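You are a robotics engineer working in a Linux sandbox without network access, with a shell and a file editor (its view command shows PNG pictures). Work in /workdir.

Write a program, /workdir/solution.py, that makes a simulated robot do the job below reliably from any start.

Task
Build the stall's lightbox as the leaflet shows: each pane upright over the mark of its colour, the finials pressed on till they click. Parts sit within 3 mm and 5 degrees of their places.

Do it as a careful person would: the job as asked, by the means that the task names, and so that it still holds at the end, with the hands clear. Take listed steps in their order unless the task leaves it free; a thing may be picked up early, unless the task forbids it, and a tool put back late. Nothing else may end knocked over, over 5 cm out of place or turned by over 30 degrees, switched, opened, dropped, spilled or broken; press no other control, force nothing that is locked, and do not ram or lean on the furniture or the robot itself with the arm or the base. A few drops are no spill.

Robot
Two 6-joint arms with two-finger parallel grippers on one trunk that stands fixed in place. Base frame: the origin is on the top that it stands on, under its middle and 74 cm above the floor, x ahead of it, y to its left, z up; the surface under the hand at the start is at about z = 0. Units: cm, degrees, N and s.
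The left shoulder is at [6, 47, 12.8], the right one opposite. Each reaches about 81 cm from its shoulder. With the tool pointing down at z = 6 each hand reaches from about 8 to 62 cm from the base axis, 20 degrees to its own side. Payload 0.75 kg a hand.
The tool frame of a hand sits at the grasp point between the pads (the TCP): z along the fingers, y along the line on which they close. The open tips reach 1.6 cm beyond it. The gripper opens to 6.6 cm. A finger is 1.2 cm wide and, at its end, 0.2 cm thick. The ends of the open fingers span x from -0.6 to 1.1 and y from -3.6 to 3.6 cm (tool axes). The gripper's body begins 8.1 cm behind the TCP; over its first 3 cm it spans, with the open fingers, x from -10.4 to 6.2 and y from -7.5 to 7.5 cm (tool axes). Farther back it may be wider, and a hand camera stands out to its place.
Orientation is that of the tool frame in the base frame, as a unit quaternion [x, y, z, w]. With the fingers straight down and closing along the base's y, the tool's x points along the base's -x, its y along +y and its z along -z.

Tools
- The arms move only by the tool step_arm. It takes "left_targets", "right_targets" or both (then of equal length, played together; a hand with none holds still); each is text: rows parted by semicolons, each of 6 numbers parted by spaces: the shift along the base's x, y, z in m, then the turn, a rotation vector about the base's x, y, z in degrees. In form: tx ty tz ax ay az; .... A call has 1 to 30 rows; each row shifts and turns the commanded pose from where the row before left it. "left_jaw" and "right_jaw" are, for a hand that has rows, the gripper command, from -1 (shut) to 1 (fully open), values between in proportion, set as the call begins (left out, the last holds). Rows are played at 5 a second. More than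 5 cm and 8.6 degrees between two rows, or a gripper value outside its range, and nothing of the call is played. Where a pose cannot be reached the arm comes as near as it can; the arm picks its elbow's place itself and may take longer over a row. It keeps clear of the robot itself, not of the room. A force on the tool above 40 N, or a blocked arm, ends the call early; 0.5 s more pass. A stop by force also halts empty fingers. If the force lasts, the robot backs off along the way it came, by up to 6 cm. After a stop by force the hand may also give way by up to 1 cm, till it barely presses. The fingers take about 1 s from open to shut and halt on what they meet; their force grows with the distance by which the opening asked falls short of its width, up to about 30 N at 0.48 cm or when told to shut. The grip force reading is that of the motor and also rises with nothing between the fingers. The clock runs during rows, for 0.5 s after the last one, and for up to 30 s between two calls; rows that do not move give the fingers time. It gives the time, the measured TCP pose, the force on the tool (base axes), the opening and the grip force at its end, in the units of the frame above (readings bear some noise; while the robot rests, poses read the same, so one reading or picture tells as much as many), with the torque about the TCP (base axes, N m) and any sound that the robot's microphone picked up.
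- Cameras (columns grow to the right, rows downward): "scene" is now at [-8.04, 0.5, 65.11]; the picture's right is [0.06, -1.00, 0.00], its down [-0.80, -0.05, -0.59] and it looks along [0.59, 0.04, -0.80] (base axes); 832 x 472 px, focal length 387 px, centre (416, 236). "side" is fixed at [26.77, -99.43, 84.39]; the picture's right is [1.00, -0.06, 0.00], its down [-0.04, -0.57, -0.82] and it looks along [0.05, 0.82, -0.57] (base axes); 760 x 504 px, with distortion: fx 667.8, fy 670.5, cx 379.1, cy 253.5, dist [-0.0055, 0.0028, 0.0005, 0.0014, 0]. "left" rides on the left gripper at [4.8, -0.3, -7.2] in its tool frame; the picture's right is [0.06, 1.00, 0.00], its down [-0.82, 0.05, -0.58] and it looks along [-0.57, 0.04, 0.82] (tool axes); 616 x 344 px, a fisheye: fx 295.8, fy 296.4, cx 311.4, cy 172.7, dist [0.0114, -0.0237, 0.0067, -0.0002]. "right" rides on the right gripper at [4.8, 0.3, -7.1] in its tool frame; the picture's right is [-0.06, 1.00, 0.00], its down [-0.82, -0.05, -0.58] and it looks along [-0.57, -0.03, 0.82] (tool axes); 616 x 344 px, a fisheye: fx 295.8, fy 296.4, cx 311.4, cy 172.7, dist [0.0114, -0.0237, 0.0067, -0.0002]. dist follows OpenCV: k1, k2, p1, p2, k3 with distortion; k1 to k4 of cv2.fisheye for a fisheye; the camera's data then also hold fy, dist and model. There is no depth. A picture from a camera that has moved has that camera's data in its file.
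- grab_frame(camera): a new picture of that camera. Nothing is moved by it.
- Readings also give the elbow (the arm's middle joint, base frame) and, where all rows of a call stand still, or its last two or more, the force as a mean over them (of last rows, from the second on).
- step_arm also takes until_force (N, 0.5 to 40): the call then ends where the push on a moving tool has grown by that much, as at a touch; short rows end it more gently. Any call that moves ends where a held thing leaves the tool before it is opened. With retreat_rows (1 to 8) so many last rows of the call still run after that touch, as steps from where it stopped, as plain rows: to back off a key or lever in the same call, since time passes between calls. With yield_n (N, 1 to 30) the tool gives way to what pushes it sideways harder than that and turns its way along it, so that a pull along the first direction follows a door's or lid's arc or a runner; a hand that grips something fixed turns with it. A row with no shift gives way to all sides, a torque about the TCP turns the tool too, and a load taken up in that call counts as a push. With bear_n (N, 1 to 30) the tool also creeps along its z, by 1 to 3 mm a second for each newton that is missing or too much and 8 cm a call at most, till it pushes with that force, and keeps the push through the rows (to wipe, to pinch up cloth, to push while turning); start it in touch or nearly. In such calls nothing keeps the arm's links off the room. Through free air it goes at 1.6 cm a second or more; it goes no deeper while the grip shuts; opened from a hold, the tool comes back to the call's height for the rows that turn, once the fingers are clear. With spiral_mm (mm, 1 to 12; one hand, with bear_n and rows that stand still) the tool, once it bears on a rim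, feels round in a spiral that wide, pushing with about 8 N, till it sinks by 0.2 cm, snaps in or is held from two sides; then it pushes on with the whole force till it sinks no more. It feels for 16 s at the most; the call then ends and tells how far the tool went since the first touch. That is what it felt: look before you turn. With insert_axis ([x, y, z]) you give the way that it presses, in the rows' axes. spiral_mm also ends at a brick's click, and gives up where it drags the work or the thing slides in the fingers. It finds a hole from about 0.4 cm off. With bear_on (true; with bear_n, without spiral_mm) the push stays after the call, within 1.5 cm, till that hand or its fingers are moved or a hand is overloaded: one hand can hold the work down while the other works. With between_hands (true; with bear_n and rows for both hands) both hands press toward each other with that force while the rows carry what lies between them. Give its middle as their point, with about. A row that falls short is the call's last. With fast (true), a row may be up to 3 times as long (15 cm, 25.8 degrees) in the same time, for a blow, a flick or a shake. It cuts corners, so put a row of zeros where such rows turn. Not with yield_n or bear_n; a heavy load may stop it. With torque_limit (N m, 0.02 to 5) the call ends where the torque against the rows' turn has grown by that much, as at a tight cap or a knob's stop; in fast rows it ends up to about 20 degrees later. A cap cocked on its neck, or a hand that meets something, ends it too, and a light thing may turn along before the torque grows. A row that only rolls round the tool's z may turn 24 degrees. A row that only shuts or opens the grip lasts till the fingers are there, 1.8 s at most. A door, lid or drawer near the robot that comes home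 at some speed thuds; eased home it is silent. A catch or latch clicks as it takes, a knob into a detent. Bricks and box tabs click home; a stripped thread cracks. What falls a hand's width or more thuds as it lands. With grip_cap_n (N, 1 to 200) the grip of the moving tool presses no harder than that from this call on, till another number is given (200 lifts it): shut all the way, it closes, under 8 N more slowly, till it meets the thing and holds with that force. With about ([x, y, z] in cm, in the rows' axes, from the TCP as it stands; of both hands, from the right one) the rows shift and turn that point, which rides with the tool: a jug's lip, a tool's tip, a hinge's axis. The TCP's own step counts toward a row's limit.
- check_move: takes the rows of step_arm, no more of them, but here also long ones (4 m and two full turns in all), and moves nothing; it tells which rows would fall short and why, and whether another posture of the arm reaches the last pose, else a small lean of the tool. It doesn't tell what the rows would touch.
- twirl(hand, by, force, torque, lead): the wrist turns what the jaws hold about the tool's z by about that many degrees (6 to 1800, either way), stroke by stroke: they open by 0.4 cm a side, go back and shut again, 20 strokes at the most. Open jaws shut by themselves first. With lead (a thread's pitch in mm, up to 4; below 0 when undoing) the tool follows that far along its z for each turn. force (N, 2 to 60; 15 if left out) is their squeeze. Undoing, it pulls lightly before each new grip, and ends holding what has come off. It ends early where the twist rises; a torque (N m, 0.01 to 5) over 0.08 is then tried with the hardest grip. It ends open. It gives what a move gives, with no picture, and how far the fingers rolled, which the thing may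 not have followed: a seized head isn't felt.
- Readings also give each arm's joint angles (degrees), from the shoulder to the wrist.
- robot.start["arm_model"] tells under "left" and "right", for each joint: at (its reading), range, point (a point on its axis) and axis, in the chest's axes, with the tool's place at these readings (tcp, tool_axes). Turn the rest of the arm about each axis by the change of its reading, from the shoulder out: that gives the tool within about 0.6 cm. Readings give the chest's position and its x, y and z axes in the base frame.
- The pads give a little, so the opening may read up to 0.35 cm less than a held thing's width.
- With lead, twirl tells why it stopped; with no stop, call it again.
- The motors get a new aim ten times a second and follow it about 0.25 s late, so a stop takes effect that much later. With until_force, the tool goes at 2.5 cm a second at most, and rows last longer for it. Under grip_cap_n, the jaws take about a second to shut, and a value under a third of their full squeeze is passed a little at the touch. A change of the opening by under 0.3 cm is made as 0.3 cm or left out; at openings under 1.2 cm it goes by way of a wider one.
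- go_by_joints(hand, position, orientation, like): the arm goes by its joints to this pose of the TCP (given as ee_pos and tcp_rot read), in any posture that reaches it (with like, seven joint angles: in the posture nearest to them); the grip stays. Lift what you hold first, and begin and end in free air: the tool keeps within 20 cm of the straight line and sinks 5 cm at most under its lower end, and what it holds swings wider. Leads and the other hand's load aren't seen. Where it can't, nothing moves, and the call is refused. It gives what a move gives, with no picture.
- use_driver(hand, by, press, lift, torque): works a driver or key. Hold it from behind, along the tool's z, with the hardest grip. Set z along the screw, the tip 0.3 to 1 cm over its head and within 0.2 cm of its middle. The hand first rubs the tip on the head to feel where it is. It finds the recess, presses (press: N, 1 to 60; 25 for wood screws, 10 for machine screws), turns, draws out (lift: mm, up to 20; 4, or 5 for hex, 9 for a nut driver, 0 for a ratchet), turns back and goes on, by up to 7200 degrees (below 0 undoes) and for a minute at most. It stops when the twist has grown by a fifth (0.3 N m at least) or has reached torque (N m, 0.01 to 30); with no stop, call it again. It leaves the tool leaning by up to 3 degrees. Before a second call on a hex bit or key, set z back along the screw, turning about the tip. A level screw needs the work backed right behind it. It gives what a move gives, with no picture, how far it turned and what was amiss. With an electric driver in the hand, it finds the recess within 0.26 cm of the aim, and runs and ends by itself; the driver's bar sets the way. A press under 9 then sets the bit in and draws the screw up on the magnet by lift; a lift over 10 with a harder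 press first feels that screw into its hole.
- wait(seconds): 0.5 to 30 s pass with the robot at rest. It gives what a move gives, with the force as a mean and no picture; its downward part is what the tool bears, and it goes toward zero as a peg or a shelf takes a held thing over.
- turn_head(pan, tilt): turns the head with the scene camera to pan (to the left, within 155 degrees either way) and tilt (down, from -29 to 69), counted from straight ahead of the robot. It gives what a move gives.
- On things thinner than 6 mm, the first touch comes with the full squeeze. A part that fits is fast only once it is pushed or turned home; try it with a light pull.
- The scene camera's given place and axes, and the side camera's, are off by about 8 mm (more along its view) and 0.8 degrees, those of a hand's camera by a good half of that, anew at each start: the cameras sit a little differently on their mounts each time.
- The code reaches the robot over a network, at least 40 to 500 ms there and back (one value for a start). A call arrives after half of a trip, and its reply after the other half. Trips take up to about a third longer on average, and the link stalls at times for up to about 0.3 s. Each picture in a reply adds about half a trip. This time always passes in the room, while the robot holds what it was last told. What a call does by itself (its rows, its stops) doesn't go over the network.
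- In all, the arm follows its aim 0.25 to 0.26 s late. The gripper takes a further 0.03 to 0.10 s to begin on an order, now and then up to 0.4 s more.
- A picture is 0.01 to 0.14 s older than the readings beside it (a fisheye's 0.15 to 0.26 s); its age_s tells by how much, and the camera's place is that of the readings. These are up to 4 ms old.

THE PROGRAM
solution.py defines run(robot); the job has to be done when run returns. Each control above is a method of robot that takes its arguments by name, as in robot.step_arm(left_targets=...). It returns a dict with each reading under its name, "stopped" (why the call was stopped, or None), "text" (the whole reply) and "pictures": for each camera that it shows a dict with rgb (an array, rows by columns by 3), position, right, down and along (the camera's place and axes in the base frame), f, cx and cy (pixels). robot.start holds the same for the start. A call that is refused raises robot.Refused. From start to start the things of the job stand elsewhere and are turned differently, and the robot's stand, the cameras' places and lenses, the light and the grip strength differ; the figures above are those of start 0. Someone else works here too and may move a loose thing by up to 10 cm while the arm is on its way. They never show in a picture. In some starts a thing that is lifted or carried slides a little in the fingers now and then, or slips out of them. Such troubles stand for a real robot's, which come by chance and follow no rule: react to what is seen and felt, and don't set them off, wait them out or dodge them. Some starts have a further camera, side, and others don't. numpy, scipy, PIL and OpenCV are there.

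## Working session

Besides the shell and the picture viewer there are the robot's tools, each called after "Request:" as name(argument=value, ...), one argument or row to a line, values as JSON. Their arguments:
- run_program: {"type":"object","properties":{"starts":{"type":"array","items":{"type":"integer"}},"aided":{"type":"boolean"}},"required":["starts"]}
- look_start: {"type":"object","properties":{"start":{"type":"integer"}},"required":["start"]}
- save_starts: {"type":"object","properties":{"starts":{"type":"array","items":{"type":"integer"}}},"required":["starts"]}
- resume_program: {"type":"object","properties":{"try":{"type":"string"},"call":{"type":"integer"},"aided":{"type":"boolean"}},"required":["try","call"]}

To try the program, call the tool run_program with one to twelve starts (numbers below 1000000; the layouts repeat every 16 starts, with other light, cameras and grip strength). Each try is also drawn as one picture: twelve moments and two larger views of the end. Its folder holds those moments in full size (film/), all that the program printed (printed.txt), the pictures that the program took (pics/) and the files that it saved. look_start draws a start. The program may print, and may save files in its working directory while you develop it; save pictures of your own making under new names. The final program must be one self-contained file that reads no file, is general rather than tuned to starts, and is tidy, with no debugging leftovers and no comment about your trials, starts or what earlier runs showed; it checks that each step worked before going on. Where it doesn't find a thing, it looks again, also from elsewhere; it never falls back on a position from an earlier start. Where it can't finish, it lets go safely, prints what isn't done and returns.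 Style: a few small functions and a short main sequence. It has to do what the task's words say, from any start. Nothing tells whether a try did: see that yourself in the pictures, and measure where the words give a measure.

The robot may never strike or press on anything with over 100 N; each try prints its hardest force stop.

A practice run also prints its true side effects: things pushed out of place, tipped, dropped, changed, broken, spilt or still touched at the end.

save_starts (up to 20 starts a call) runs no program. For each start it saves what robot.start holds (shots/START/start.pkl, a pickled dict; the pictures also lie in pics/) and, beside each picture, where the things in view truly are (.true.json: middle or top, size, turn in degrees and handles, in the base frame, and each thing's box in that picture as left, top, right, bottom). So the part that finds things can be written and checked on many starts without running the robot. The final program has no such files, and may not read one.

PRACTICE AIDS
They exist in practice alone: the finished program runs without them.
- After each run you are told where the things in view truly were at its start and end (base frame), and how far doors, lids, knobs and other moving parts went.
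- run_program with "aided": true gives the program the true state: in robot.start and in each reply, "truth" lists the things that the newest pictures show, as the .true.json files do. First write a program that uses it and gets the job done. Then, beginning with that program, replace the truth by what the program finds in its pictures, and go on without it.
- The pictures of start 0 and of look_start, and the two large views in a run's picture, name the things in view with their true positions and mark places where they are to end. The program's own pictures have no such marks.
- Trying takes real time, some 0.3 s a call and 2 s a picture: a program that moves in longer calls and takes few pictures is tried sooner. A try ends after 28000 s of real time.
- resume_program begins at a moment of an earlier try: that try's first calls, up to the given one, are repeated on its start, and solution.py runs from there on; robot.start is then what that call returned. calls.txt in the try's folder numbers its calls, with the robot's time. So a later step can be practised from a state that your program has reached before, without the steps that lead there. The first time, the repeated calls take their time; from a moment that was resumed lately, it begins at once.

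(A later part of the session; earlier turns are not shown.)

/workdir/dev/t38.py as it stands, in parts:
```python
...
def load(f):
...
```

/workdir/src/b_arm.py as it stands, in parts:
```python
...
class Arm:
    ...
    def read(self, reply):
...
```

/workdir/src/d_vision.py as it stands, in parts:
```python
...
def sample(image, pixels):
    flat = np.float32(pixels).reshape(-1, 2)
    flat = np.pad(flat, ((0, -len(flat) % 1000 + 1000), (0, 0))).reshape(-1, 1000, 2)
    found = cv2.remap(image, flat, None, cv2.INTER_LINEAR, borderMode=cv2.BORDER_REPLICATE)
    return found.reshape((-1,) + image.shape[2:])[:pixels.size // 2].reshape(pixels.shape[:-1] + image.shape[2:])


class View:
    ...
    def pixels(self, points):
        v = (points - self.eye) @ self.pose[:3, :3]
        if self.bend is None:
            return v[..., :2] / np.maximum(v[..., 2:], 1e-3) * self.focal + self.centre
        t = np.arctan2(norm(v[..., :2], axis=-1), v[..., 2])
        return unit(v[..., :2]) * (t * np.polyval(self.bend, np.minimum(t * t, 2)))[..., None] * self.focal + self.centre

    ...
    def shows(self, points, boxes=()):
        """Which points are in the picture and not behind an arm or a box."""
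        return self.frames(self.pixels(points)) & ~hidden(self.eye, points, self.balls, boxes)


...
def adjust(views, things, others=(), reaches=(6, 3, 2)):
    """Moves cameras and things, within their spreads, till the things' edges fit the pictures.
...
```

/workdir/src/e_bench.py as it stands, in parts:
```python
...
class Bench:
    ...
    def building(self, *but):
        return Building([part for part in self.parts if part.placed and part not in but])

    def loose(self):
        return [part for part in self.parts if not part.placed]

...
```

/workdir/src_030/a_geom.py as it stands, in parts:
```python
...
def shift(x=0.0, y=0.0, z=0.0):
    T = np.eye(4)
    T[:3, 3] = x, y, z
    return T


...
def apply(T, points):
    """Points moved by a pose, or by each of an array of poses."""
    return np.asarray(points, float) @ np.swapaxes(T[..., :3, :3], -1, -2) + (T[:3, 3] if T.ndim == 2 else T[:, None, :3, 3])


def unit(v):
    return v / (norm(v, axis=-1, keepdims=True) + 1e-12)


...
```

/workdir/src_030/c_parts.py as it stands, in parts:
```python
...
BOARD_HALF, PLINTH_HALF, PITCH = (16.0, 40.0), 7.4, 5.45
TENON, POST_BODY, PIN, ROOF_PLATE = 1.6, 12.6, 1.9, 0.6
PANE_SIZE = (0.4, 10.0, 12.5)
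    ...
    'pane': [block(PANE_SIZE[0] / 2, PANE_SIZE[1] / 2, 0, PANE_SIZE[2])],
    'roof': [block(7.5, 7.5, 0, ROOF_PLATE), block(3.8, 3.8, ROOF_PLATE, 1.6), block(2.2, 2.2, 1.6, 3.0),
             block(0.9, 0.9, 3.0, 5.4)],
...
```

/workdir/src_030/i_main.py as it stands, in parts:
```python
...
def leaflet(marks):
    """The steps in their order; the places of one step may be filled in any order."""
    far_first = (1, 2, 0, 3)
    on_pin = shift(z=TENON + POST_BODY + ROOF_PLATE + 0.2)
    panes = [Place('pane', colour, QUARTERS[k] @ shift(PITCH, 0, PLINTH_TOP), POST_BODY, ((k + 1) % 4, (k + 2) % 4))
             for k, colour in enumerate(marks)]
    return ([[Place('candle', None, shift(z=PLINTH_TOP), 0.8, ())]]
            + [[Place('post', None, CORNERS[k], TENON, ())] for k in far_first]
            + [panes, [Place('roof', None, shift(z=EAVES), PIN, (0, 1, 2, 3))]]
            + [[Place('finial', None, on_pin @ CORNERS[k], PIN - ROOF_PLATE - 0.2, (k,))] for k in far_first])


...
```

```bash
cd /workdir && python3 - <<'E'
import re
p='src/c_parts.py'; s=open(p).read()
s=s.replace("TENON, POST_BODY, PIN, ROOF_PLATE = 1.6, 12.6, 1.9, 0.6","TENON, POST_BODY, PIN, ROOF_PLATE = 1.6, 12.6, 1.9, 0.8")
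open(p,'w').write(s)
p='src/i_main.py'; s=open(p).read()
s=s.replace("ROOF_PLATE + 0.2)","ROOF_PLATE)").replace("PIN - ROOF_PLATE - 0.2","PIN - ROOF_PLATE")
open(p,'w').write(s)
E
cat > dev/t41.py <<'E'
exec(open('/workdir/dev/t38.py').read().split("if __name__")[0])
for f in sorted(glob.glob('/workdir/runs/030_start*/v*finial.pkl')):
    r=load(f)
    if not r: continue
    b,vs,part,arm,old,ofit,c,t,tt,tr,C=r
    if arm or tt['tilt']>5 or t[2]>19: continue
    part.pose=shift(*t)@shift(z=-1.3)
    for v in vs:
        v.pose=v.fitted
        adjust([v],[b.building(),part],b.loose())
        d=unit((v.eye-t)*[1,1,0]); s=np.cross(Z,d)
        pts=np.array([apply(part.pose,z*Z)+0.85*(np.cos(a)*d+np.sin(a)*s) for z in (0.3,0.8) for a in (-0.9,0,0.9)]+[apply(part.pose,0.2*Z)+1.2*k*s for k in(-1,1)])
        if v.shows(pts).all(): print(f[-20:-11],' '.join('%.2f,%.2f,%.2f '%tuple(x) for x in sample(v.rgb,v.pixels(pts))))
E
timeout 300 python3 dev/t41.py
```

```text
rt49/v075 0.66,0.37,0.13  0.44,0.14,0.02  0.52,0.14,0.02  0.76,0.49,0.18  0.50,0.15,0.01  0.52,0.17,0.01  0.48,0.06,0.03  0.76,0.19,0.16 
rt49/v075 0.40,0.14,0.02  0.41,0.08,0.00  0.52,0.08,0.01  0.47,0.24,0.02  0.64,0.32,0.04  0.61,0.14,0.02  0.62,0.15,0.10  0.82,0.24,0.19 
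rt49/v075 0.50,0.14,0.07  0.31,0.04,0.00  0.30,0.09,0.02  0.55,0.18,0.04  0.43,0.13,0.01  0.41,0.14,0.02  0.88,0.66,0.64  0.71,0.30,0.28 
rt50/v070 0.44,0.19,0.04  0.47,0.17,0.02  0.53,0.08,0.01  0.63,0.41,0.12  0.74,0.43,0.08  0.61,0.11,0.02  0.59,0.10,0.07  0.82,0.21,0.19 
rt50/v070 0.41,0.04,0.01  0.41,0.07,0.03  0.70,0.51,0.30  0.48,0.17,0.04  0.49,0.09,0.02  0.56,0.10,0.01  0.56,0.08,0.07  0.30,0.20,0.04 
rt50/v070 0.50,0.08,0.01  0.48,0.14,0.04  0.27,0.06,0.02  0.56,0.12,0.03  0.55,0.18,0.02  0.33,0.08,0.01  0.68,0.18,0.17  0.41,0.11,0.10 
rt50/v089 0.38,0.02,0.00  0.41,0.07,0.02  0.76,0.54,0.20  0.53,0.18,0.05  0.49,0.10,0.02  0.83,0.63,0.42  0.54,0.08,0.07  0.56,0.37,0.08 
rt50/v089 0.59,0.35,0.11  0.42,0.15,0.03  0.52,0.14,0.04  0.65,0.40,0.10  0.46,0.15,0.00  0.55,0.14,0.04  0.51,0.08,0.06  0.74,0.15,0.12 
rt50/v089 0.49,0.08,0.01  0.45,0.12,0.01  0.28,0.07,0.03  0.54,0.10,0.02  0.54,0.17,0.03  0.29,0.06,0.01  0.69,0.18,0.16  0.29,0.07,0.06 
rt50/v090 0.61,0.37,0.11  0.49,0.21,0.03  0.50,0.13,0.02  0.70,0.46,0.13  0.56,0.25,0.03  0.52,0.13,0.01  0.62,0.14,0.11  0.79,0.18,0.15 
rt50/v090 0.44,0.10,0.02  0.46,0.09,0.02  0.54,0.08,0.01  0.53,0.23,0.05  0.49,0.09,0.02  0.55,0.09,0.01  0.41,0.04,0.03  0.67,0.11,0.08 
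rt50/v090 0.51,0.08,0.03  0.43,0.09,0.01  0.26,0.07,0.02  0.54,0.08,0.02  0.53,0.14,0.02  0.30,0.06,0.02  0.70,0.18,0.16  0.22,0.05,0.03 
rt52/v068 0.50,0.08,0.01  0.44,0.11,0.00  0.36,0.06,0.00  0.60,0.16,0.05  0.53,0.16,0.02  0.39,0.17,0.03  0.71,0.19,0.16  0.47,0.13,0.11 
rt52/v068 0.52,0.21,0.06  0.55,0.15,0.03  0.57,0.11,0.00  0.78,0.46,0.15  0.70,0.22,0.03  0.68,0.13,0.01  0.28,0.04,0.02  0.83,0.20,0.16 
rt52/v068 0.48,0.19,0.03  0.28,0.12,0.00  0.58,0.36,0.07  0.57,0.25,0.06  0.40,0.20,0.02  0.65,0.43,0.12  0.76,0.44,0.41  0.84,0.50,0.45 
rt57/v075 0.43,0.16,0.01  0.53,0.29,0.05  0.52,0.12,0.01  0.53,0.27,0.06  0.39,0.13,0.00  0.58,0.26,0.06  0.47,0.06,0.05  0.21,0.10,0.05 
rt57/v075 0.45,0.26,0.05  0.37,0.10,0.01  0.74,0.48,0.12  0.68,0.45,0.13  0.66,0.34,0.05  0.51,0.31,0.03  0.41,0.20,0.06  0.75,0.30,0.11 
rt57/v075 0.51,0.17,0.03  0.61,0.38,0.06  0.22,0.08,0.00  0.57,0.22,0.04  0.70,0.48,0.11  0.31,0.14,0.02  0.66,0.20,0.18  0.30,0.06,0.04 
rt57/v081 0.42,0.19,0.03  0.37,0.09,0.01  0.60,0.39,0.08  0.69,0.45,0.11  0.64,0.30,0.04  0.39,0.18,0.00  0.58,0.31,0.13  0.77,0.44,0.15 
rt57/v081 0.37,0.10,0.00  0.62,0.31,0.08  0.46,0.11,0.00  0.52,0.26,0.07  0.43,0.18,0.02  0.61,0.30,0.08  0.50,0.07,0.05  0.49,0.15,0.13 
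rt57/v081 0.48,0.23,0.03  0.36,0.21,0.02  0.60,0.38,0.07  0.54,0.27,0.05  0.42,0.25,0.02  0.71,0.47,0.11  0.79,0.22,0.20  0.71,0.29,0.25 
```

```bash
cd /workdir && cut -c1-200 runs/030_start48/printed.txt | sed -n 20,135p
```

```text
   grooves 1 post true [ 8.5 15.   9. ] yaw 90 tilt 0 | est-true [-0.02 -0.14 -0.11] yaw 86.3 tilt 0.3
JOB #57 candle [-11.67 -15.48   0.65] right    cost 1.6 z 3.2 tilt +10 az 80 early 0 t=147 cpu 2
 [1] #60 seize candle true [-11.9 -15.4   4.2] yaw -102 tilt 0 | est-true [ 0.22 -0.14 -0.23] yaw -3.3 tilt 0.3 fit 0.79/57 moved [-0.08  0.04 -0.04  0.78  0.75 -0.34]
 [2] #73 measure_load candle true [ 0.  -0.3  9.3] yaw -39 tilt 2 | est-true [0.01 0.01 0.03] yaw 61.5 tilt 2.5 fit 0.70/139 moved [ 0.03  0.07 -0.03  1.29 -0.23  1.56]
 [3] #81 measure_load candle true [ 0.  -0.1  8.6] yaw -41 tilt 1 | est-true [-0.05 -0.05  0.03] yaw 62.1 tilt 0.5 fit 0.70/148 moved [ 0.05  0.03 -0.    0.7  -0.38  2.35]
 [4] #91 measure_load candle true [0.  0.1 7.2] yaw -43 tilt 0 | est-true [ 0.01 -0.02 -0.1 ] yaw 57.8 tilt 0.1 fit 0.80/128 moved [ 0.04  0.02 -0.13  0.94 -0.42  0.16]
 [5] #100 put_in candle true [0.  0.1 7.2] yaw -41 tilt 0 | est-true [ 0.01  0.02 -0.09] yaw 60.8 tilt 0.6 fit 0.92/165 moved [ 0.06  0.06 -0.04  0.78 -0.8   0.85]
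DONE candle [ 0.02  0.09 -0.14 -0.53 -0.16  0.82] (array([0. , 0.1, 7.2]), -41.0, 0) t=250
JOB #100 post [ 8.51 14.83  0.84] left    cost 3.3 z 8.9 tilt +50 az -0 early 0 t=250 cpu 0
 [6] #103 seize post true [ 8.5 15.   9. ] yaw 90 tilt 0 | est-true [ 0.3  -0.04 -0.11] yaw 86.4 tilt 0.4 fit 0.90/66 moved [-0.14  0.04 -0.01  0.13 -0.25  0.44]
 [7] #117 measure_load post true [ 5.  -5.3 13.1] yaw 91 tilt 2 | est-true [0.02 0.02 0.04] yaw 91.0 tilt 2.5 fit 0.76/230 moved [ 0.04  0.11 -0.11  0.64 -0.33  0.02]
 [8] #125 measure_load post true [ 5.4 -5.5 12.4] yaw 90 tilt 0 | est-true [-0.05  0.09  0.15] yaw 90.0 tilt 0.1 fit 0.69/209 moved [ 0.02  0.05 -0.08 -0.1  -0.31 -0.05]
 [9] #134 measure_load post true [ 5.5 -5.5 11. ] yaw 90 tilt 0 | est-true [-0.03  0.08  0.01] yaw 89.6 tilt 0.3 fit 0.69/206 moved [ 0.01  0.04 -0.07  0.01 -0.28 -0.24]
 [10] #143 put_in post true [ 5.5 -5.5 10.3] yaw 90 tilt 0 | est-true [-0.    0.08 -0.02] yaw 90.0 tilt 0.1 fit 0.84/228 moved [ 0.03  0.04 -0.07  0.14 -0.09 -0.02]
DONE post [ 0.05  0.03 -0.07  0.04 -0.04 -0.01] (array([ 5.5, -5.5, 10.3]), 90.0, 0) t=339
JOB #143 post [ 8.56 33.04  0.79] left    cost 2.2 z 7.4 tilt -30 az -90 early 0 t=339 cpu 0
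 [11] #146 seize post true [ 8.5 33.   9. ] yaw 180 tilt 0 | est-true [-0.04 -0.07 -0.3 ] yaw -179.9 tilt 0.5 fit 0.81/130 moved [-0.02  0.02 -0.14 -0.44  0.   -0.15]
 [12] #157 measure_load post true [ 5.   5.8 13.3] yaw 179 tilt 2 | est-true [-0.1  -0.05  0.01] yaw 179.6 tilt 1.7 fit 0.64/178 moved [-0.03 -0.02 -0.02  0.85 -0.31 -0.16]
 [13] #166 measure_load post true [ 5.5  5.4 12.4] yaw 180 tilt 0 | est-true [-0.11 -0.07 -0.12] yaw 179.7 tilt 0.4 fit 0.62/179 moved [-0.05 -0.02 -0.13 -0.17  0.11 -0.32]
 [14] #173 measure_load post true [ 5.4  5.6 11.3] yaw 180 tilt 0 | est-true [-0.01 -0.1   0.02] yaw 179.9 tilt 0.5 fit 0.66/165 moved [-0.04 -0.01 -0.11  0.14  0.08 -0.31]
 [15] #182 put_in post true [ 5.5  5.5 10.3] yaw -180 tilt 0 | est-true [-0.08 -0.02 -0.01] yaw 179.6 tilt 0.2 fit 0.82/281 moved [-0.04 -0.   -0.02 -0.05  0.02 -0.32]
DONE post [-0.01  0.01 -0.06 -0.15 -0.13 -0.4 ] (array([ 5.5,  5.5, 10.3]), -180.0, 0) t=418
JOB #182 post [ 8.78 21.13  0.75] left    cost 2.6 z 9.4 tilt -20 az -90 early 0 t=418 cpu 0
 [16] #185 seize post true [ 8.5 21.   9. ] yaw -180 tilt 0 | est-true [ 0.09  0.16 -0.23] yaw 178.9 tilt 0.2 fit 0.77/96 moved [-0.18 -0.01 -0.03 -0.34  0.86  5.73]
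 [17] #200 measure_load post true [-5.7 -5.  13.3] yaw 0 tilt 2 | est-true [0.04 0.1  0.03] yaw 0.0 tilt 1.7 fit 0.67/230 moved [ 0.05 -0.01 -0.02 -0.08 -0.55 -0.14]
 [18] #208 measure_load post true [-5.5 -5.5 12.4] yaw 0 tilt 0 | est-true [ 0.08  0.06 -0.06] yaw -0.3 tilt 0.2 fit 0.61/210 moved [-0.02  0.04 -0.07 -0.05  0.09 -0.02]
 [19] #218 measure_load post true [-5.6 -5.5 11.1] yaw 0 tilt 0 | est-true [ 0.07  0.1  -0.02] yaw -0.2 tilt 0.5 fit 0.62/203 moved [-0.02  0.15 -0.08  0.45 -0.26  0.04]
 [20] #227 put_in post true [-5.5 -5.5 10.3] yaw 0 tilt 0 | est-true [0.07 0.01 0.01] yaw -0.1 tilt 0.1 fit 0.88/312 moved [ 0.02 -0.01 -0.03  0.13 -0.07 -0.09]
DONE post [ 0.02 -0.05 -0.04 -0.05 -0.03 -0.13] (array([-5.5, -5.5, 10.3]), 0.0, 0) t=528
JOB #227 post [ 8.66 27.01  0.73] left    cost 2.1 z 9.3 tilt -0 az 90 early 0 t=528 cpu 0
 [21] #229 seize post true [ 8.5 27.   9. ] yaw 90 tilt 0 | est-true [ 0.03 -0.13 -0.21] yaw 89.8 tilt 0.5 fit 0.60/61 moved [ 0.02 -0.09  0.01 -0.47 -0.02  2.95]
 [22] #241 measure_load post true [-5.8  5.3 12. ] yaw -91 tilt 1 | est-true [0.07 0.01 0.08] yaw -90.2 tilt 0.9 fit 0.71/239 moved [-0.07  0.01 -0.24  0.23  0.66  0.13]
Setback: the post has shifted in the fingers.
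   in put_in/put_in/insert/enter #241 [('left', 1.69, 'post'), ('right', 6.61, 'None')]
JOB #243 post [-5.8   5.51  5.15] left   held cost 0.5 z 10.8 tilt -1 az 43 early 0 t=566 cpu 0
Setback: the right arm cannot get clear.
   in put_in/put_in/carry/make_way/park #243 [('left', 1.69, 'post'), ('right', 6.61, 'None')]
JOB #244 post [-5.77  5.47  5.22] left   held cost 0.5 z 10.8 tilt -1 az 43 early 0 t=569 cpu 0
Setback: the right arm cannot get clear.
   in put_in/put_in/carry/make_way/park #244 [('left', 1.69, 'post'), ('right', 6.61, 'None')]
JOB #245 post [-5.77  5.45  5.3 ] left   held cost 0.5 z 10.8 tilt -1 az 43 early 0 t=572 cpu 0
 [23] #254 measure_load post true [-5.6  5.6 13.4] yaw -91 tilt 2 | est-true [ 0.05 -0.07  0.11] yaw -90.2 tilt 2.1 fit 0.72/228 moved [ 0.04 -0.04  0.01  0.43 -0.21 -0.18]
 [24] #260 measure_load post true [-5.5  5.5 12.4] yaw -90 tilt 1 | est-true [ 0.08 -0.02  0.01] yaw -89.6 tilt 0.3 fit 0.67/218 moved [ 0.01  0.01 -0.05  0.21 -0.02  0.  ]
 [25] #269 measure_load post true [-5.6  5.5 11.1] yaw -90 tilt 0 | est-true [ 0.1  -0.01  0.09] yaw -89.5 tilt 0.1 fit 0.72/228 moved [ 0.05  0.05 -0.03  0.32 -0.06  0.2 ]
 [26] #278 put_in post true [-5.5  5.5 10.3] yaw -90 tilt 0 | est-true [ 0.07 -0.07  0.01] yaw -90.0 tilt 0.5 fit 0.84/251 moved [-0.03 -0.02 -0.02 -0.11  0.35 -0.01]
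DONE post [-0.04 -0.06 -0.04 -0.3   0.38  0.02] (array([-5.5,  5.5, 10.3]), -90.0, 0) t=639
JOB #278 green pane [ 10.4  -32.48   0.82] right    cost 2.4 z 11.3 tilt +30 az 90 early 0 t=639 cpu 2
 [27] #282 seize green pane true [  9.7 -32.5   7.1] yaw -90 tilt 2 | est-true [ 0.6   0.12 -0.05] yaw -0.1 tilt 3.9 fit 0.98/95 moved [-0.02  0.06  0.   -0.06  0.1  -0.12]
 [28] #293 measure_load green pane true [-5.2  0.3 23. ] yaw -90 tilt 2 | est-true [ 0.13 -0.13  0.03] yaw -0.5 tilt 1.9 fit 0.95/221 moved [ 0.05 -0.08 -0.21  0.94  0.98 -0.41]
Setback: the green pane has shifted in the fingers.
   in put_in/put_in/insert/enter #293 [('left', 6.61, 'None'), ('right', 0.31, 'green pane')]
JOB #296 green pane [-4.99  0.17 19.18] right   held cost 1.3 z 13.2 tilt +30 az 89 early 0 t=701 cpu 1
 [29] #303 measure_load green pane true [-5.1  0.2 24.4] yaw -91 tilt 3 | est-true [ 0.11 -0.13  0.  ] yaw -1.1 tilt 2.9 fit 0.95/221 moved [ 0.14 -0.08 -0.06  0.02 -0.81 -0.32]
 [30] #309 measure_load green pane true [-5.6 -0.2 23.4] yaw -89 tilt 0 | est-true [ 0.08 -0.1   0.02] yaw 0.4 tilt 0.1 fit 0.92/221 moved [ 0.16 -0.02 -0.1   0.38 -0.06  0.23]
 [31] #317 measure_load green pane true [-5.7  0.  22.2] yaw -90 tilt 0 | est-true [ 0.17 -0.12 -0.06] yaw -0.1 tilt 0.5 fit 0.93/213 moved [ 0.01 -0.06 -0.06 -0.08  0.14 -0.13]
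 [32] #327 insert green pane true [-5.6  0.1 15.1] yaw -89 tilt 0 | est-true [0.1  0.04 0.02] yaw 0.4 tilt 0.9 fit 0.83/118 moved [ 0.08  0.03 -0.1  -0.87 -0.88  0.26]
   splay 0.50
 [33] #340 measure_load green pane true [-5.5  0.2 25.8] yaw -90 tilt 0 | est-true [ 0.13 -0.11 -0.02] yaw 0.0 tilt 0.2 fit 0.93/209 moved [ 0.15 -0.04 -0.12  0.39  0.07 -0.04]
 [34] #346 measure_load green pane true [-5.6  0.  23.5] yaw -90 tilt 1 | est-true [ 0.11 -0.06 -0.03] yaw -0.0 tilt 0.8 fit 0.93/227 moved [ 0.    0.05 -0.02  0.12 -0.11 -0.04]
 [35] #354 measure_load green pane true [-5.6 -0.1 22.1] yaw -89 tilt 0 | est-true [ 0.14 -0.04 -0.02] yaw 0.3 tilt 0.5 fit 0.93/215 moved [ 0.01 -0.02  0.    0.19 -0.05 -0.06]
 [36] #364 insert green pane true [-5.6  0.1 15.1] yaw -90 tilt 0 | est-true [0.06 0.09 0.05] yaw 0.2 tilt 0.9 fit 0.79/118 moved [ 0.16  0.09 -0.08 -0.41 -0.76  0.42]
   splay 0.49
 [37] #377 measure_load green pane true [-5.5  0.2 25.7] yaw -90 tilt 0 | est-true [ 0.17 -0.12 -0.03] yaw 0.1 tilt 0.2 fit 0.95/209 moved [ 0.16  0.02 -0.16  0.68 -0.12  0.03]
 [38] #385 measure_load green pane true [-5.7  0.  23.2] yaw -90 tilt 0 | est-true [ 0.14 -0.15 -0.01] yaw -0.1 tilt 0.3 fit 0.95/242 moved [ 0.09  0.05 -0.08  0.21 -0.05 -0.08]
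 [39] #393 measure_load green pane true [-5.6  0.  22. ] yaw -89 tilt 0 | est-true [ 0.04 -0.07  0.03] yaw 0.4 tilt 0.4 fit 0.95/221 moved [-0.03 -0.03 -0.03  0.13 -0.3   0.29]
 [40] #403 insert green pane true [-5.5  0.1 15.1] yaw -90 tilt 0 | est-true [0.02 0.01 0.06] yaw 0.1 tilt 0.5 fit 0.76/105 moved [ 0.16  0.   -0.   -0.49 -0.54  0.35]
   splay 0.34
 [41] #414 put_in green pane true [-5.6  0.1 10.1] yaw -90 tilt 0 | est-true [ 0.12  0.1  -0.01] yaw 0.4 tilt 0.2 fit 0.85/93 moved [-0.22  0.26  0.02 -0.72  0.68 -2.61]
DONE green pane [-0.    0.19 -0.06 -0.11 -0.21  0.44] (array([-5.6,  0.1, 10.1]), -90.0, 0) t=938
JOB #414 orange pane [ -1.08 -32.85   0.79] right    cost 3.1 z 11.7 tilt -40 az -0 early 1 t=938 cpu 2
 [42] #417 seize orange pane true [ -1.8 -32.5   7.1] yaw -90 tilt 2 | est-true [ 0.61 -0.23 -0.16] yaw 179.4 tilt 4.2 fit 0.45/30 moved [-0.03 -0.31 -0.07  0.11 -0.13  0.99]
 [43] #430 measure_load orange pane true [ 0.3 -5.4 25.7] yaw -179 tilt 2 | est-true [ 0.25 -0.12 -0.05] yaw 91.2 tilt 1.5 fit 0.98/193 moved [ 0.07 -0.18 -0.1   0.52  0.2   0.26]
 [44] #439 measure_load orange pane true [-0.1 -5.5 23.4] yaw -180 tilt 0 | est-true [ 0.22 -0.06  0.  ] yaw 90.7 tilt 0.4 fit 0.93/210 moved [ 0.04  0.07 -0.    0.19 -0.08 -0.03]
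 [45] #447 measure_load orange pane true [-0.1 -5.5 22. ] yaw 180 tilt 1 | est-true [ 0.11 -0.11  0.03] yaw 89.9 tilt 0.2 fit 0.86/201 moved [ 0.08  0.04 -0.08  0.13 -0.54 -0.15]
 [46] #457 insert orange pane true [-0.2 -5.5 15. ] yaw 179 tilt 0 | est-true [0.13 0.07 0.02] yaw 89.8 tilt 0.6 fit 0.78/65 moved [-0.03 -0.11 -0.04 -0.61  0.17  0.16]
   splay 0.24
 [47] #467 put_in orange pane true [ 0.  -5.5 10.1] yaw 180 tilt 0 | est-true [0.08 0.06 0.02] yaw 90.3 tilt 0.5 fit 0.75/48 moved [ 0.    0.05 -0.02 -0.48  0.07 -0.61]
DONE orange pane [ 0.09 -0.04 -0.03 -0.52 -0.1   0.31] (array([ 0. , -5.5, 10.1]), 180.0, 0) t=1065
JOB #467 yellow pane [ -1.27 -18.85   0.78] right    cost 3.7 z 11.2 tilt +50 az 90 early 1 t=1065 cpu 1
 [48] #469 seize yellow pane true [ -1.8 -19.    7.1] yaw -90 tilt 2 | est-true [-0.01  0.   -0.11] yaw 179.8 tilt 2.0 fit 0.95/88 moved [-0.64 -0.07  0.    0.03  3.29 -1.17]
 [49] #481 measure_load yellow pane true [ 5.9 -0.1 24.3] yaw -90 tilt 3 | est-true [-0.06 -0.1  -0.01] yaw -179.8 tilt 2.6 fit 0.91/215 moved [-0.04 -0.14  0.05  0.26 -0.21  0.58]
 [50] #490 measure_load yellow pane true [ 5.8  0.  23.1] yaw -94 tilt 1 | est-true [-0.11 -0.18 -0.02] yaw 176.6 tilt 0.4 fit 0.93/235 moved [-0.13 -0.03  0.04  0.52  0.11 -0.31]
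 [51] #500 measure_load yellow pane true [ 5.9  0.3 23.3] yaw -93 tilt 0 | est-true [-0.11 -0.2   0.08] yaw 177.6 tilt 0.9 fit 0.94/210 moved [-0.03 -0.05  0.04 -0.09 -0.15  0.1 ]
 [52] #509 measure_load yellow pane true [ 5.9  0.3 23.2] yaw -93 tilt 0 | est-true [-0.21 -0.22  0.06] yaw 177.2 tilt 1.0 fit 0.93/212 moved [-0.07 -0.13  0.04 -0.08 -0.35 -0.02]
 [53] #518 measure_load yellow pane true [ 5.8  0.1 23.4] yaw -93 tilt 1 | est-true [-0.08 -0.06 -0.02] yaw 176.9 tilt 0.6 fit 0.94/228 moved [-0.02  0.11 -0.03 -0.13 -0.07 -0.33]
 [54] #527 measure_load yellow pane true [ 5.5  0.1 22.3] yaw -90 tilt 0 | est-true [-0.1  -0.15 -0.04] yaw -179.9 tilt 0.3 fit 0.91/222 moved [-0.03  0.   -0.01 -0.08 -0.11 -0.19]
 [55] #538 insert yellow pane true [ 5.5  0.1 14.9] yaw -90 tilt 0 | est-true [-0.19 -0.   -0.05] yaw -179.9 tilt 0.6 fit 0.84/73 moved [-0.14  0.01 -0.18 -0.51  0.47  0.01]
   splay 0.18
 [56] #549 put_in yellow pane true [ 5.5  0.  10.1] yaw -90 tilt 0 | est-true [-0.01 -0.03 -0.1 ] yaw -179.8 tilt 0.7 fit 0.79/41 moved [ 0.01 -0.   -0.08  0.49  0.13  1.22]
DONE yellow pane [ 0.11 -0.05 -0.15 -0.21 -0.65  0.17] (array([ 5.5,  0. , 10.1]), -90.0, 0) t=1258
JOB #549 pink pane [  9.65 -18.87   0.81] left giver   cost 4.3 z 11.4 tilt +20 az -0 early 0 t=1258 cpu 2
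 [57] #552 seize pink pane true [  9.7 -19.    7.1] yaw -90 tilt 2 | est-true [ 0.01  0.11 -0.12] yaw 0.3 tilt 2.4 fit 0.89/59 moved [-0.32 -0.08 -0.06 -0.08  1.73 -0.02]
 [58] #563 seize pink pane true [-15.9  11.8  20. ] yaw -89 tilt 3 | est-true [ 0.14 -0.5   0.37] yaw 0.7 tilt 0.7 fit 0.98/105 moved [ 0.12 -0.2  -0.08 -0.65 -0.52  0.09]
 [59] #577 measure_load pink pane true [-1.1  5.2 24.5] yaw 0 tilt 2 | est-true [0.1  0.1  0.07] yaw 90.2 tilt 1.6 fit 0.94/247 moved [ 0.21 -0.    0.07 -0.52 -0.48 -0.29]
Setback: the pink pane has shifted in the fingers.
   in put_in/put_in/insert/enter #577 [('left', 0.31, 'pink pane'), ('right', 6.55, 'None')]
JOB #579 pink pane [-0.75  5.19 19.46] right giver  held cost 7.7 z 11.0 tilt +80 az -0 early 3 t=1346 cpu 1
   #582 t=1363 stopped in row 15 (left hand): the held thing left the tool; the commanded pose is now the measured one ['heard: thud', 'stopped in row 15 (left hand): the held thing left the tool; the
Setback: the left arm was stopped: stopped in row 15 (left hand): the held thing left the tool; the commanded pose is now the measured one.
   in fetch/carry/travel/follow/play #582 [('left', 0.0, 'pink pane'), ('right', 6.55, 'None')]
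   #583 t=1365  ['heard: thud']
   found pane pink 0.50 pink pane true [-40.2 -27.8   0.2] yaw 54 tilt 90 | est-true [ 0.59 -1.06  0.26] yaw -10.7 tilt 88.7
   found pane pink 0.38 pink pane true [-40.2 -27.8   0.2] yaw 54 tilt 90 | est-true [-0.11 -1.76  0.1 ] yaw -20.4 tilt 88.8
Setback: the pink pane cannot be found.
   in take_stock/take_stock #607 [('left', 6.61, 'None'), ('right', 6.55, 'None')]
   found pane pink 0.51 pink pane true [-40.2 -27.8   0.2] yaw 54 tilt 90 | est-true [ 0.58 -1.06  0.27] yaw -14.5 tilt 89.1
   found pane pink 0.50 pink pane true [-40.2 -27.8   0.2] yaw 54 tilt 90 | est-true [-0.22 -1.64  0.51] yaw 32.5 tilt 84.0
Setback: the pink pane cannot be found.
   in take_stock/take_stock #628 [('left', 6.61, 'None'), ('right', 6.55, 'None')]
   found pane pink 0.50 pink pane true [-40.2 -27.8   0.2] yaw 54 tilt 90 | est-true [ 0.42 -0.93  0.24] yaw 3.1 tilt 88.0
   found pane pink 0.48 pink pane true [-40.2 -27.8   0.2] yaw 54 tilt 90 | est-true [-0.08 -1.77  0.61] yaw 43.0 tilt 83.7
Setback: the pink pane cannot be found.
   in take_stock/take_stock #649 [('left', 6.61, 'None'), ('right', 6.55, 'None')]
   found pane pink 0.51 pink pane true [-40.2 -27.8   0.2] yaw 54 tilt 90 | est-true [ 0.65 -1.04  0.16] yaw 17.2 tilt 86.4
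   found pane pink 0.49 pink pane true [-40.2 -27.8   0.2] yaw 54 tilt 90 | est-true [-0.12 -1.79  0.5 ] yaw 29.2 tilt 83.9
Setback: the pink pane cannot be found.
```

```bash
cd /workdir && for s in 49 50 52 56 57; do echo == $s; grep -B2 "^Setback" runs/030_start$s/printed.txt | grep -v "^--" | grep -v "finial" | cut -c1-190 | head -24; done
```

```text
== 49
JOB #327 orange pane [ -1.12 -32.58   0.81] right    cost 3.0 z 11.7 tilt -40 az -0 early 1 t=738 cpu 2
 [34] #330 seize orange pane true [ -1.8 -32.5   7.1] yaw -90 tilt 2 | est-true [ 1.47 -0.18 -0.08] yaw -0.4 tilt 8.0 fit 0.61/40 moved [ 1.01  0.12  0.03 -0.42 -4.88  0.67]
Setback: the orange pane is not in the fingers.
 [43] #427 measure_load yellow pane true [ 5.3 -0.6 25.4] yaw -91 tilt 2 | est-true [-0.15 -0.1  -0.04] yaw -1.0 tilt 1.5 fit 0.92/198 moved [ 0.1  -0.15  0.01 -0.32 -0.6  -0.03]
 [44] #435 measure_load yellow pane true [ 5.5  0.1 23.1] yaw -90 tilt 1 | est-true [-0.28 -0.23 -0.07] yaw 0.4 tilt 0.2 fit 0.93/238 moved [-0.03 -0.04 -0.01  0.49 -0.19 -0.08]
Setback: the yellow pane has shifted in the fingers.
JOB #438 yellow pane [ 5.09 -0.2  19.  ] right   held cost 2.6 z 11.3 tilt +50 az 91 early 2 t=985 cpu 1
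   #439 t=992  ['left hand out of reach, approached as far as the arm can: row 27 (row 27: the arm is stretched; short by 2.4 cm and 2.0 degrees)']
Setback: the left arm was stopped: out of reach.
== 50
 [7] #115 measure_load post true [ 5.4 -5.1 12.8] yaw 92 tilt 1 | est-true [-0.08  0.11 -0.04] yaw 91.3 tilt 1.0 fit 0.66/196 moved [-0.18  0.02  0.1  -0.19  0.44  0.44]
   #122 t=260  ["right hand out of reach, approached as far as the arm can: row 22 (row 22: the arm can't take that pose from this posture; short by 3.2 cm and 6.0 degrees)"]
Setback: the right arm was stopped: out of reach.
   splay -0.00
 [31] #328 put_in green pane true [-5.4  0.1 10.1] yaw -90 tilt 0 | est-true [ 0.08 -0.58  0.03] yaw 0.1 tilt 1.6 fit 0.93/68 moved [ 0.18 -0.27 -0.08 -0.08 -0.98 -0.12]
Setback: the green pane does not sit right.
 [45] #453 measure_load yellow pane true [ 5.3  0.1 25.1] yaw -90 tilt 2 | est-true [-0.08  0.07  0.  ] yaw -0.1 tilt 2.3 fit 0.92/224 moved [-0.02  0.11 -0.06 -0.31  0.1  -0.48]
   #459 t=904  ["left hand out of reach, approached as far as the arm can: row 6 (row 6: the arm can't take that pose from this posture; short by 0.6 cm and 1.0 degrees)"]
Setback: the left arm was stopped: out of reach.
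== 52
JOB #137 post [ 8.58 33.2   0.75] left    cost 2.0 z 9.3 tilt -0 az 90 early 0 t=297 cpu 0
 [11] #139 seize post true [ 8.5 33.   9. ] yaw 180 tilt 0 | est-true [ 0.17 -0.06 -0.4 ] yaw 177.5 tilt 0.8 fit 0.31/33 moved [-0.11  0.05 -0.2  -0.45  0.39  2.82]
Setback: the post is not where it was.
JOB #334 green pane [ 10.43 -32.47   0.82] right    cost 3.8 z 11.7 tilt -50 az 90 early 1 t=661 cpu 3
 [33] #337 seize green pane true [  9.7 -32.5   7.1] yaw -90 tilt 2 | est-true [ 0.77  0.23 -0.04] yaw -0.5 tilt 4.1 fit 0.35/23 moved [ 0.    0.05  0.01 -0.78  0.01  0.26]
Setback: the green pane is not where it was.
   #703 t=1382  ['left hand out of reach, approached as far as the arm can: row 23 (row 23: the arm is stretched; short by 3.5 cm and 6.0 degrees)']
== 56
 [8] #114 measure_load post true [ 5.5 -5.6 12.1] yaw 87 tilt 1 | est-true [-0.06  0.07 -0.02] yaw 89.4 tilt 0.3 fit 0.69/221 moved [ 0.1  -0.09 -0.03  0.09 -0.72 -0.48]
   #122 t=247  ["right hand out of reach, approached as far as the arm can: row 20 (row 20: the arm can't take that pose from this posture; short by 3.3 cm and 4.0 degrees)"]
Setback: the right arm was stopped: out of reach.
 [23] #245 seize post true [ 8.5 27.   9. ] yaw 90 tilt 0 | est-true [ 0.25  0.4  -0.25] yaw 89.8 tilt 0.9 fit 0.58/54 moved [-0.05 -0.11 -0.06 -0.44  0.11  3.52]
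   #251 t=478 stopped in row 17 (left hand): the held thing left the tool; the commanded pose is now the measured one ['stopped in row 17 (left hand): the held thing left the tool; the comma
Setback: the left arm was stopped: stopped in row 17 (left hand): the held thing left the tool; the commanded pose is now the measured one.
== 57
 [13] #157 measure_load post true [ 5.4  5.6 12. ] yaw -179 tilt 0 | est-true [-0.03 -0.13 -0.07] yaw 179.9 tilt 0.6 fit 0.73/139 moved [-0.01  0.03 -0.16  0.12  0.15 -0.2 ]
   #165 t=365  ["right hand out of reach, approached as far as the arm can: row 20 (row 20: the arm can't take that pose from this posture; short by 3.3 cm and 4.0 degrees)"]
Setback: the right arm was stopped: out of reach.
   pressed right [-0.8 -4.2 36.5] 0
   #763 t=1570 stopped in row 4 (right hand): the held thing left the tool; the commanded pose is now the measured one ['stopped in row 4 (right hand): the held thing left the tool; the comm
Setback: the right arm was stopped: stopped in row 4 (right hand): the held thing left the tool; the commanded pose is now the measured one.
   in put_in/put_in/press/let_go/creep/play #763 [('left', 6.59, 'None'), ('right', 0.84, 'None')]
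   in choose/choose #766 [('left', 6.59, 'None'), ('right', 2.27, 'None')]
   in choose/choose #769 [('left', 6.59, 'None'), ('right', 3.65, 'None')]
   in choose/choose #772 [('left', 6.59, 'None'), ('right', 5.06, 'None')]
   in choose/choose #775 [('left', 6.59, 'None'), ('right', 6.47, 'None')]
   in choose/choose #775 [('left', 6.59, 'None'), ('right', 6.47, 'None')]
   in choose/choose #775 [('left', 6.59, 'None'), ('right', 6.47, 'None')]
   in choose/choose #775 [('left', 6.59, 'None'), ('right', 6.47, 'None')]
```

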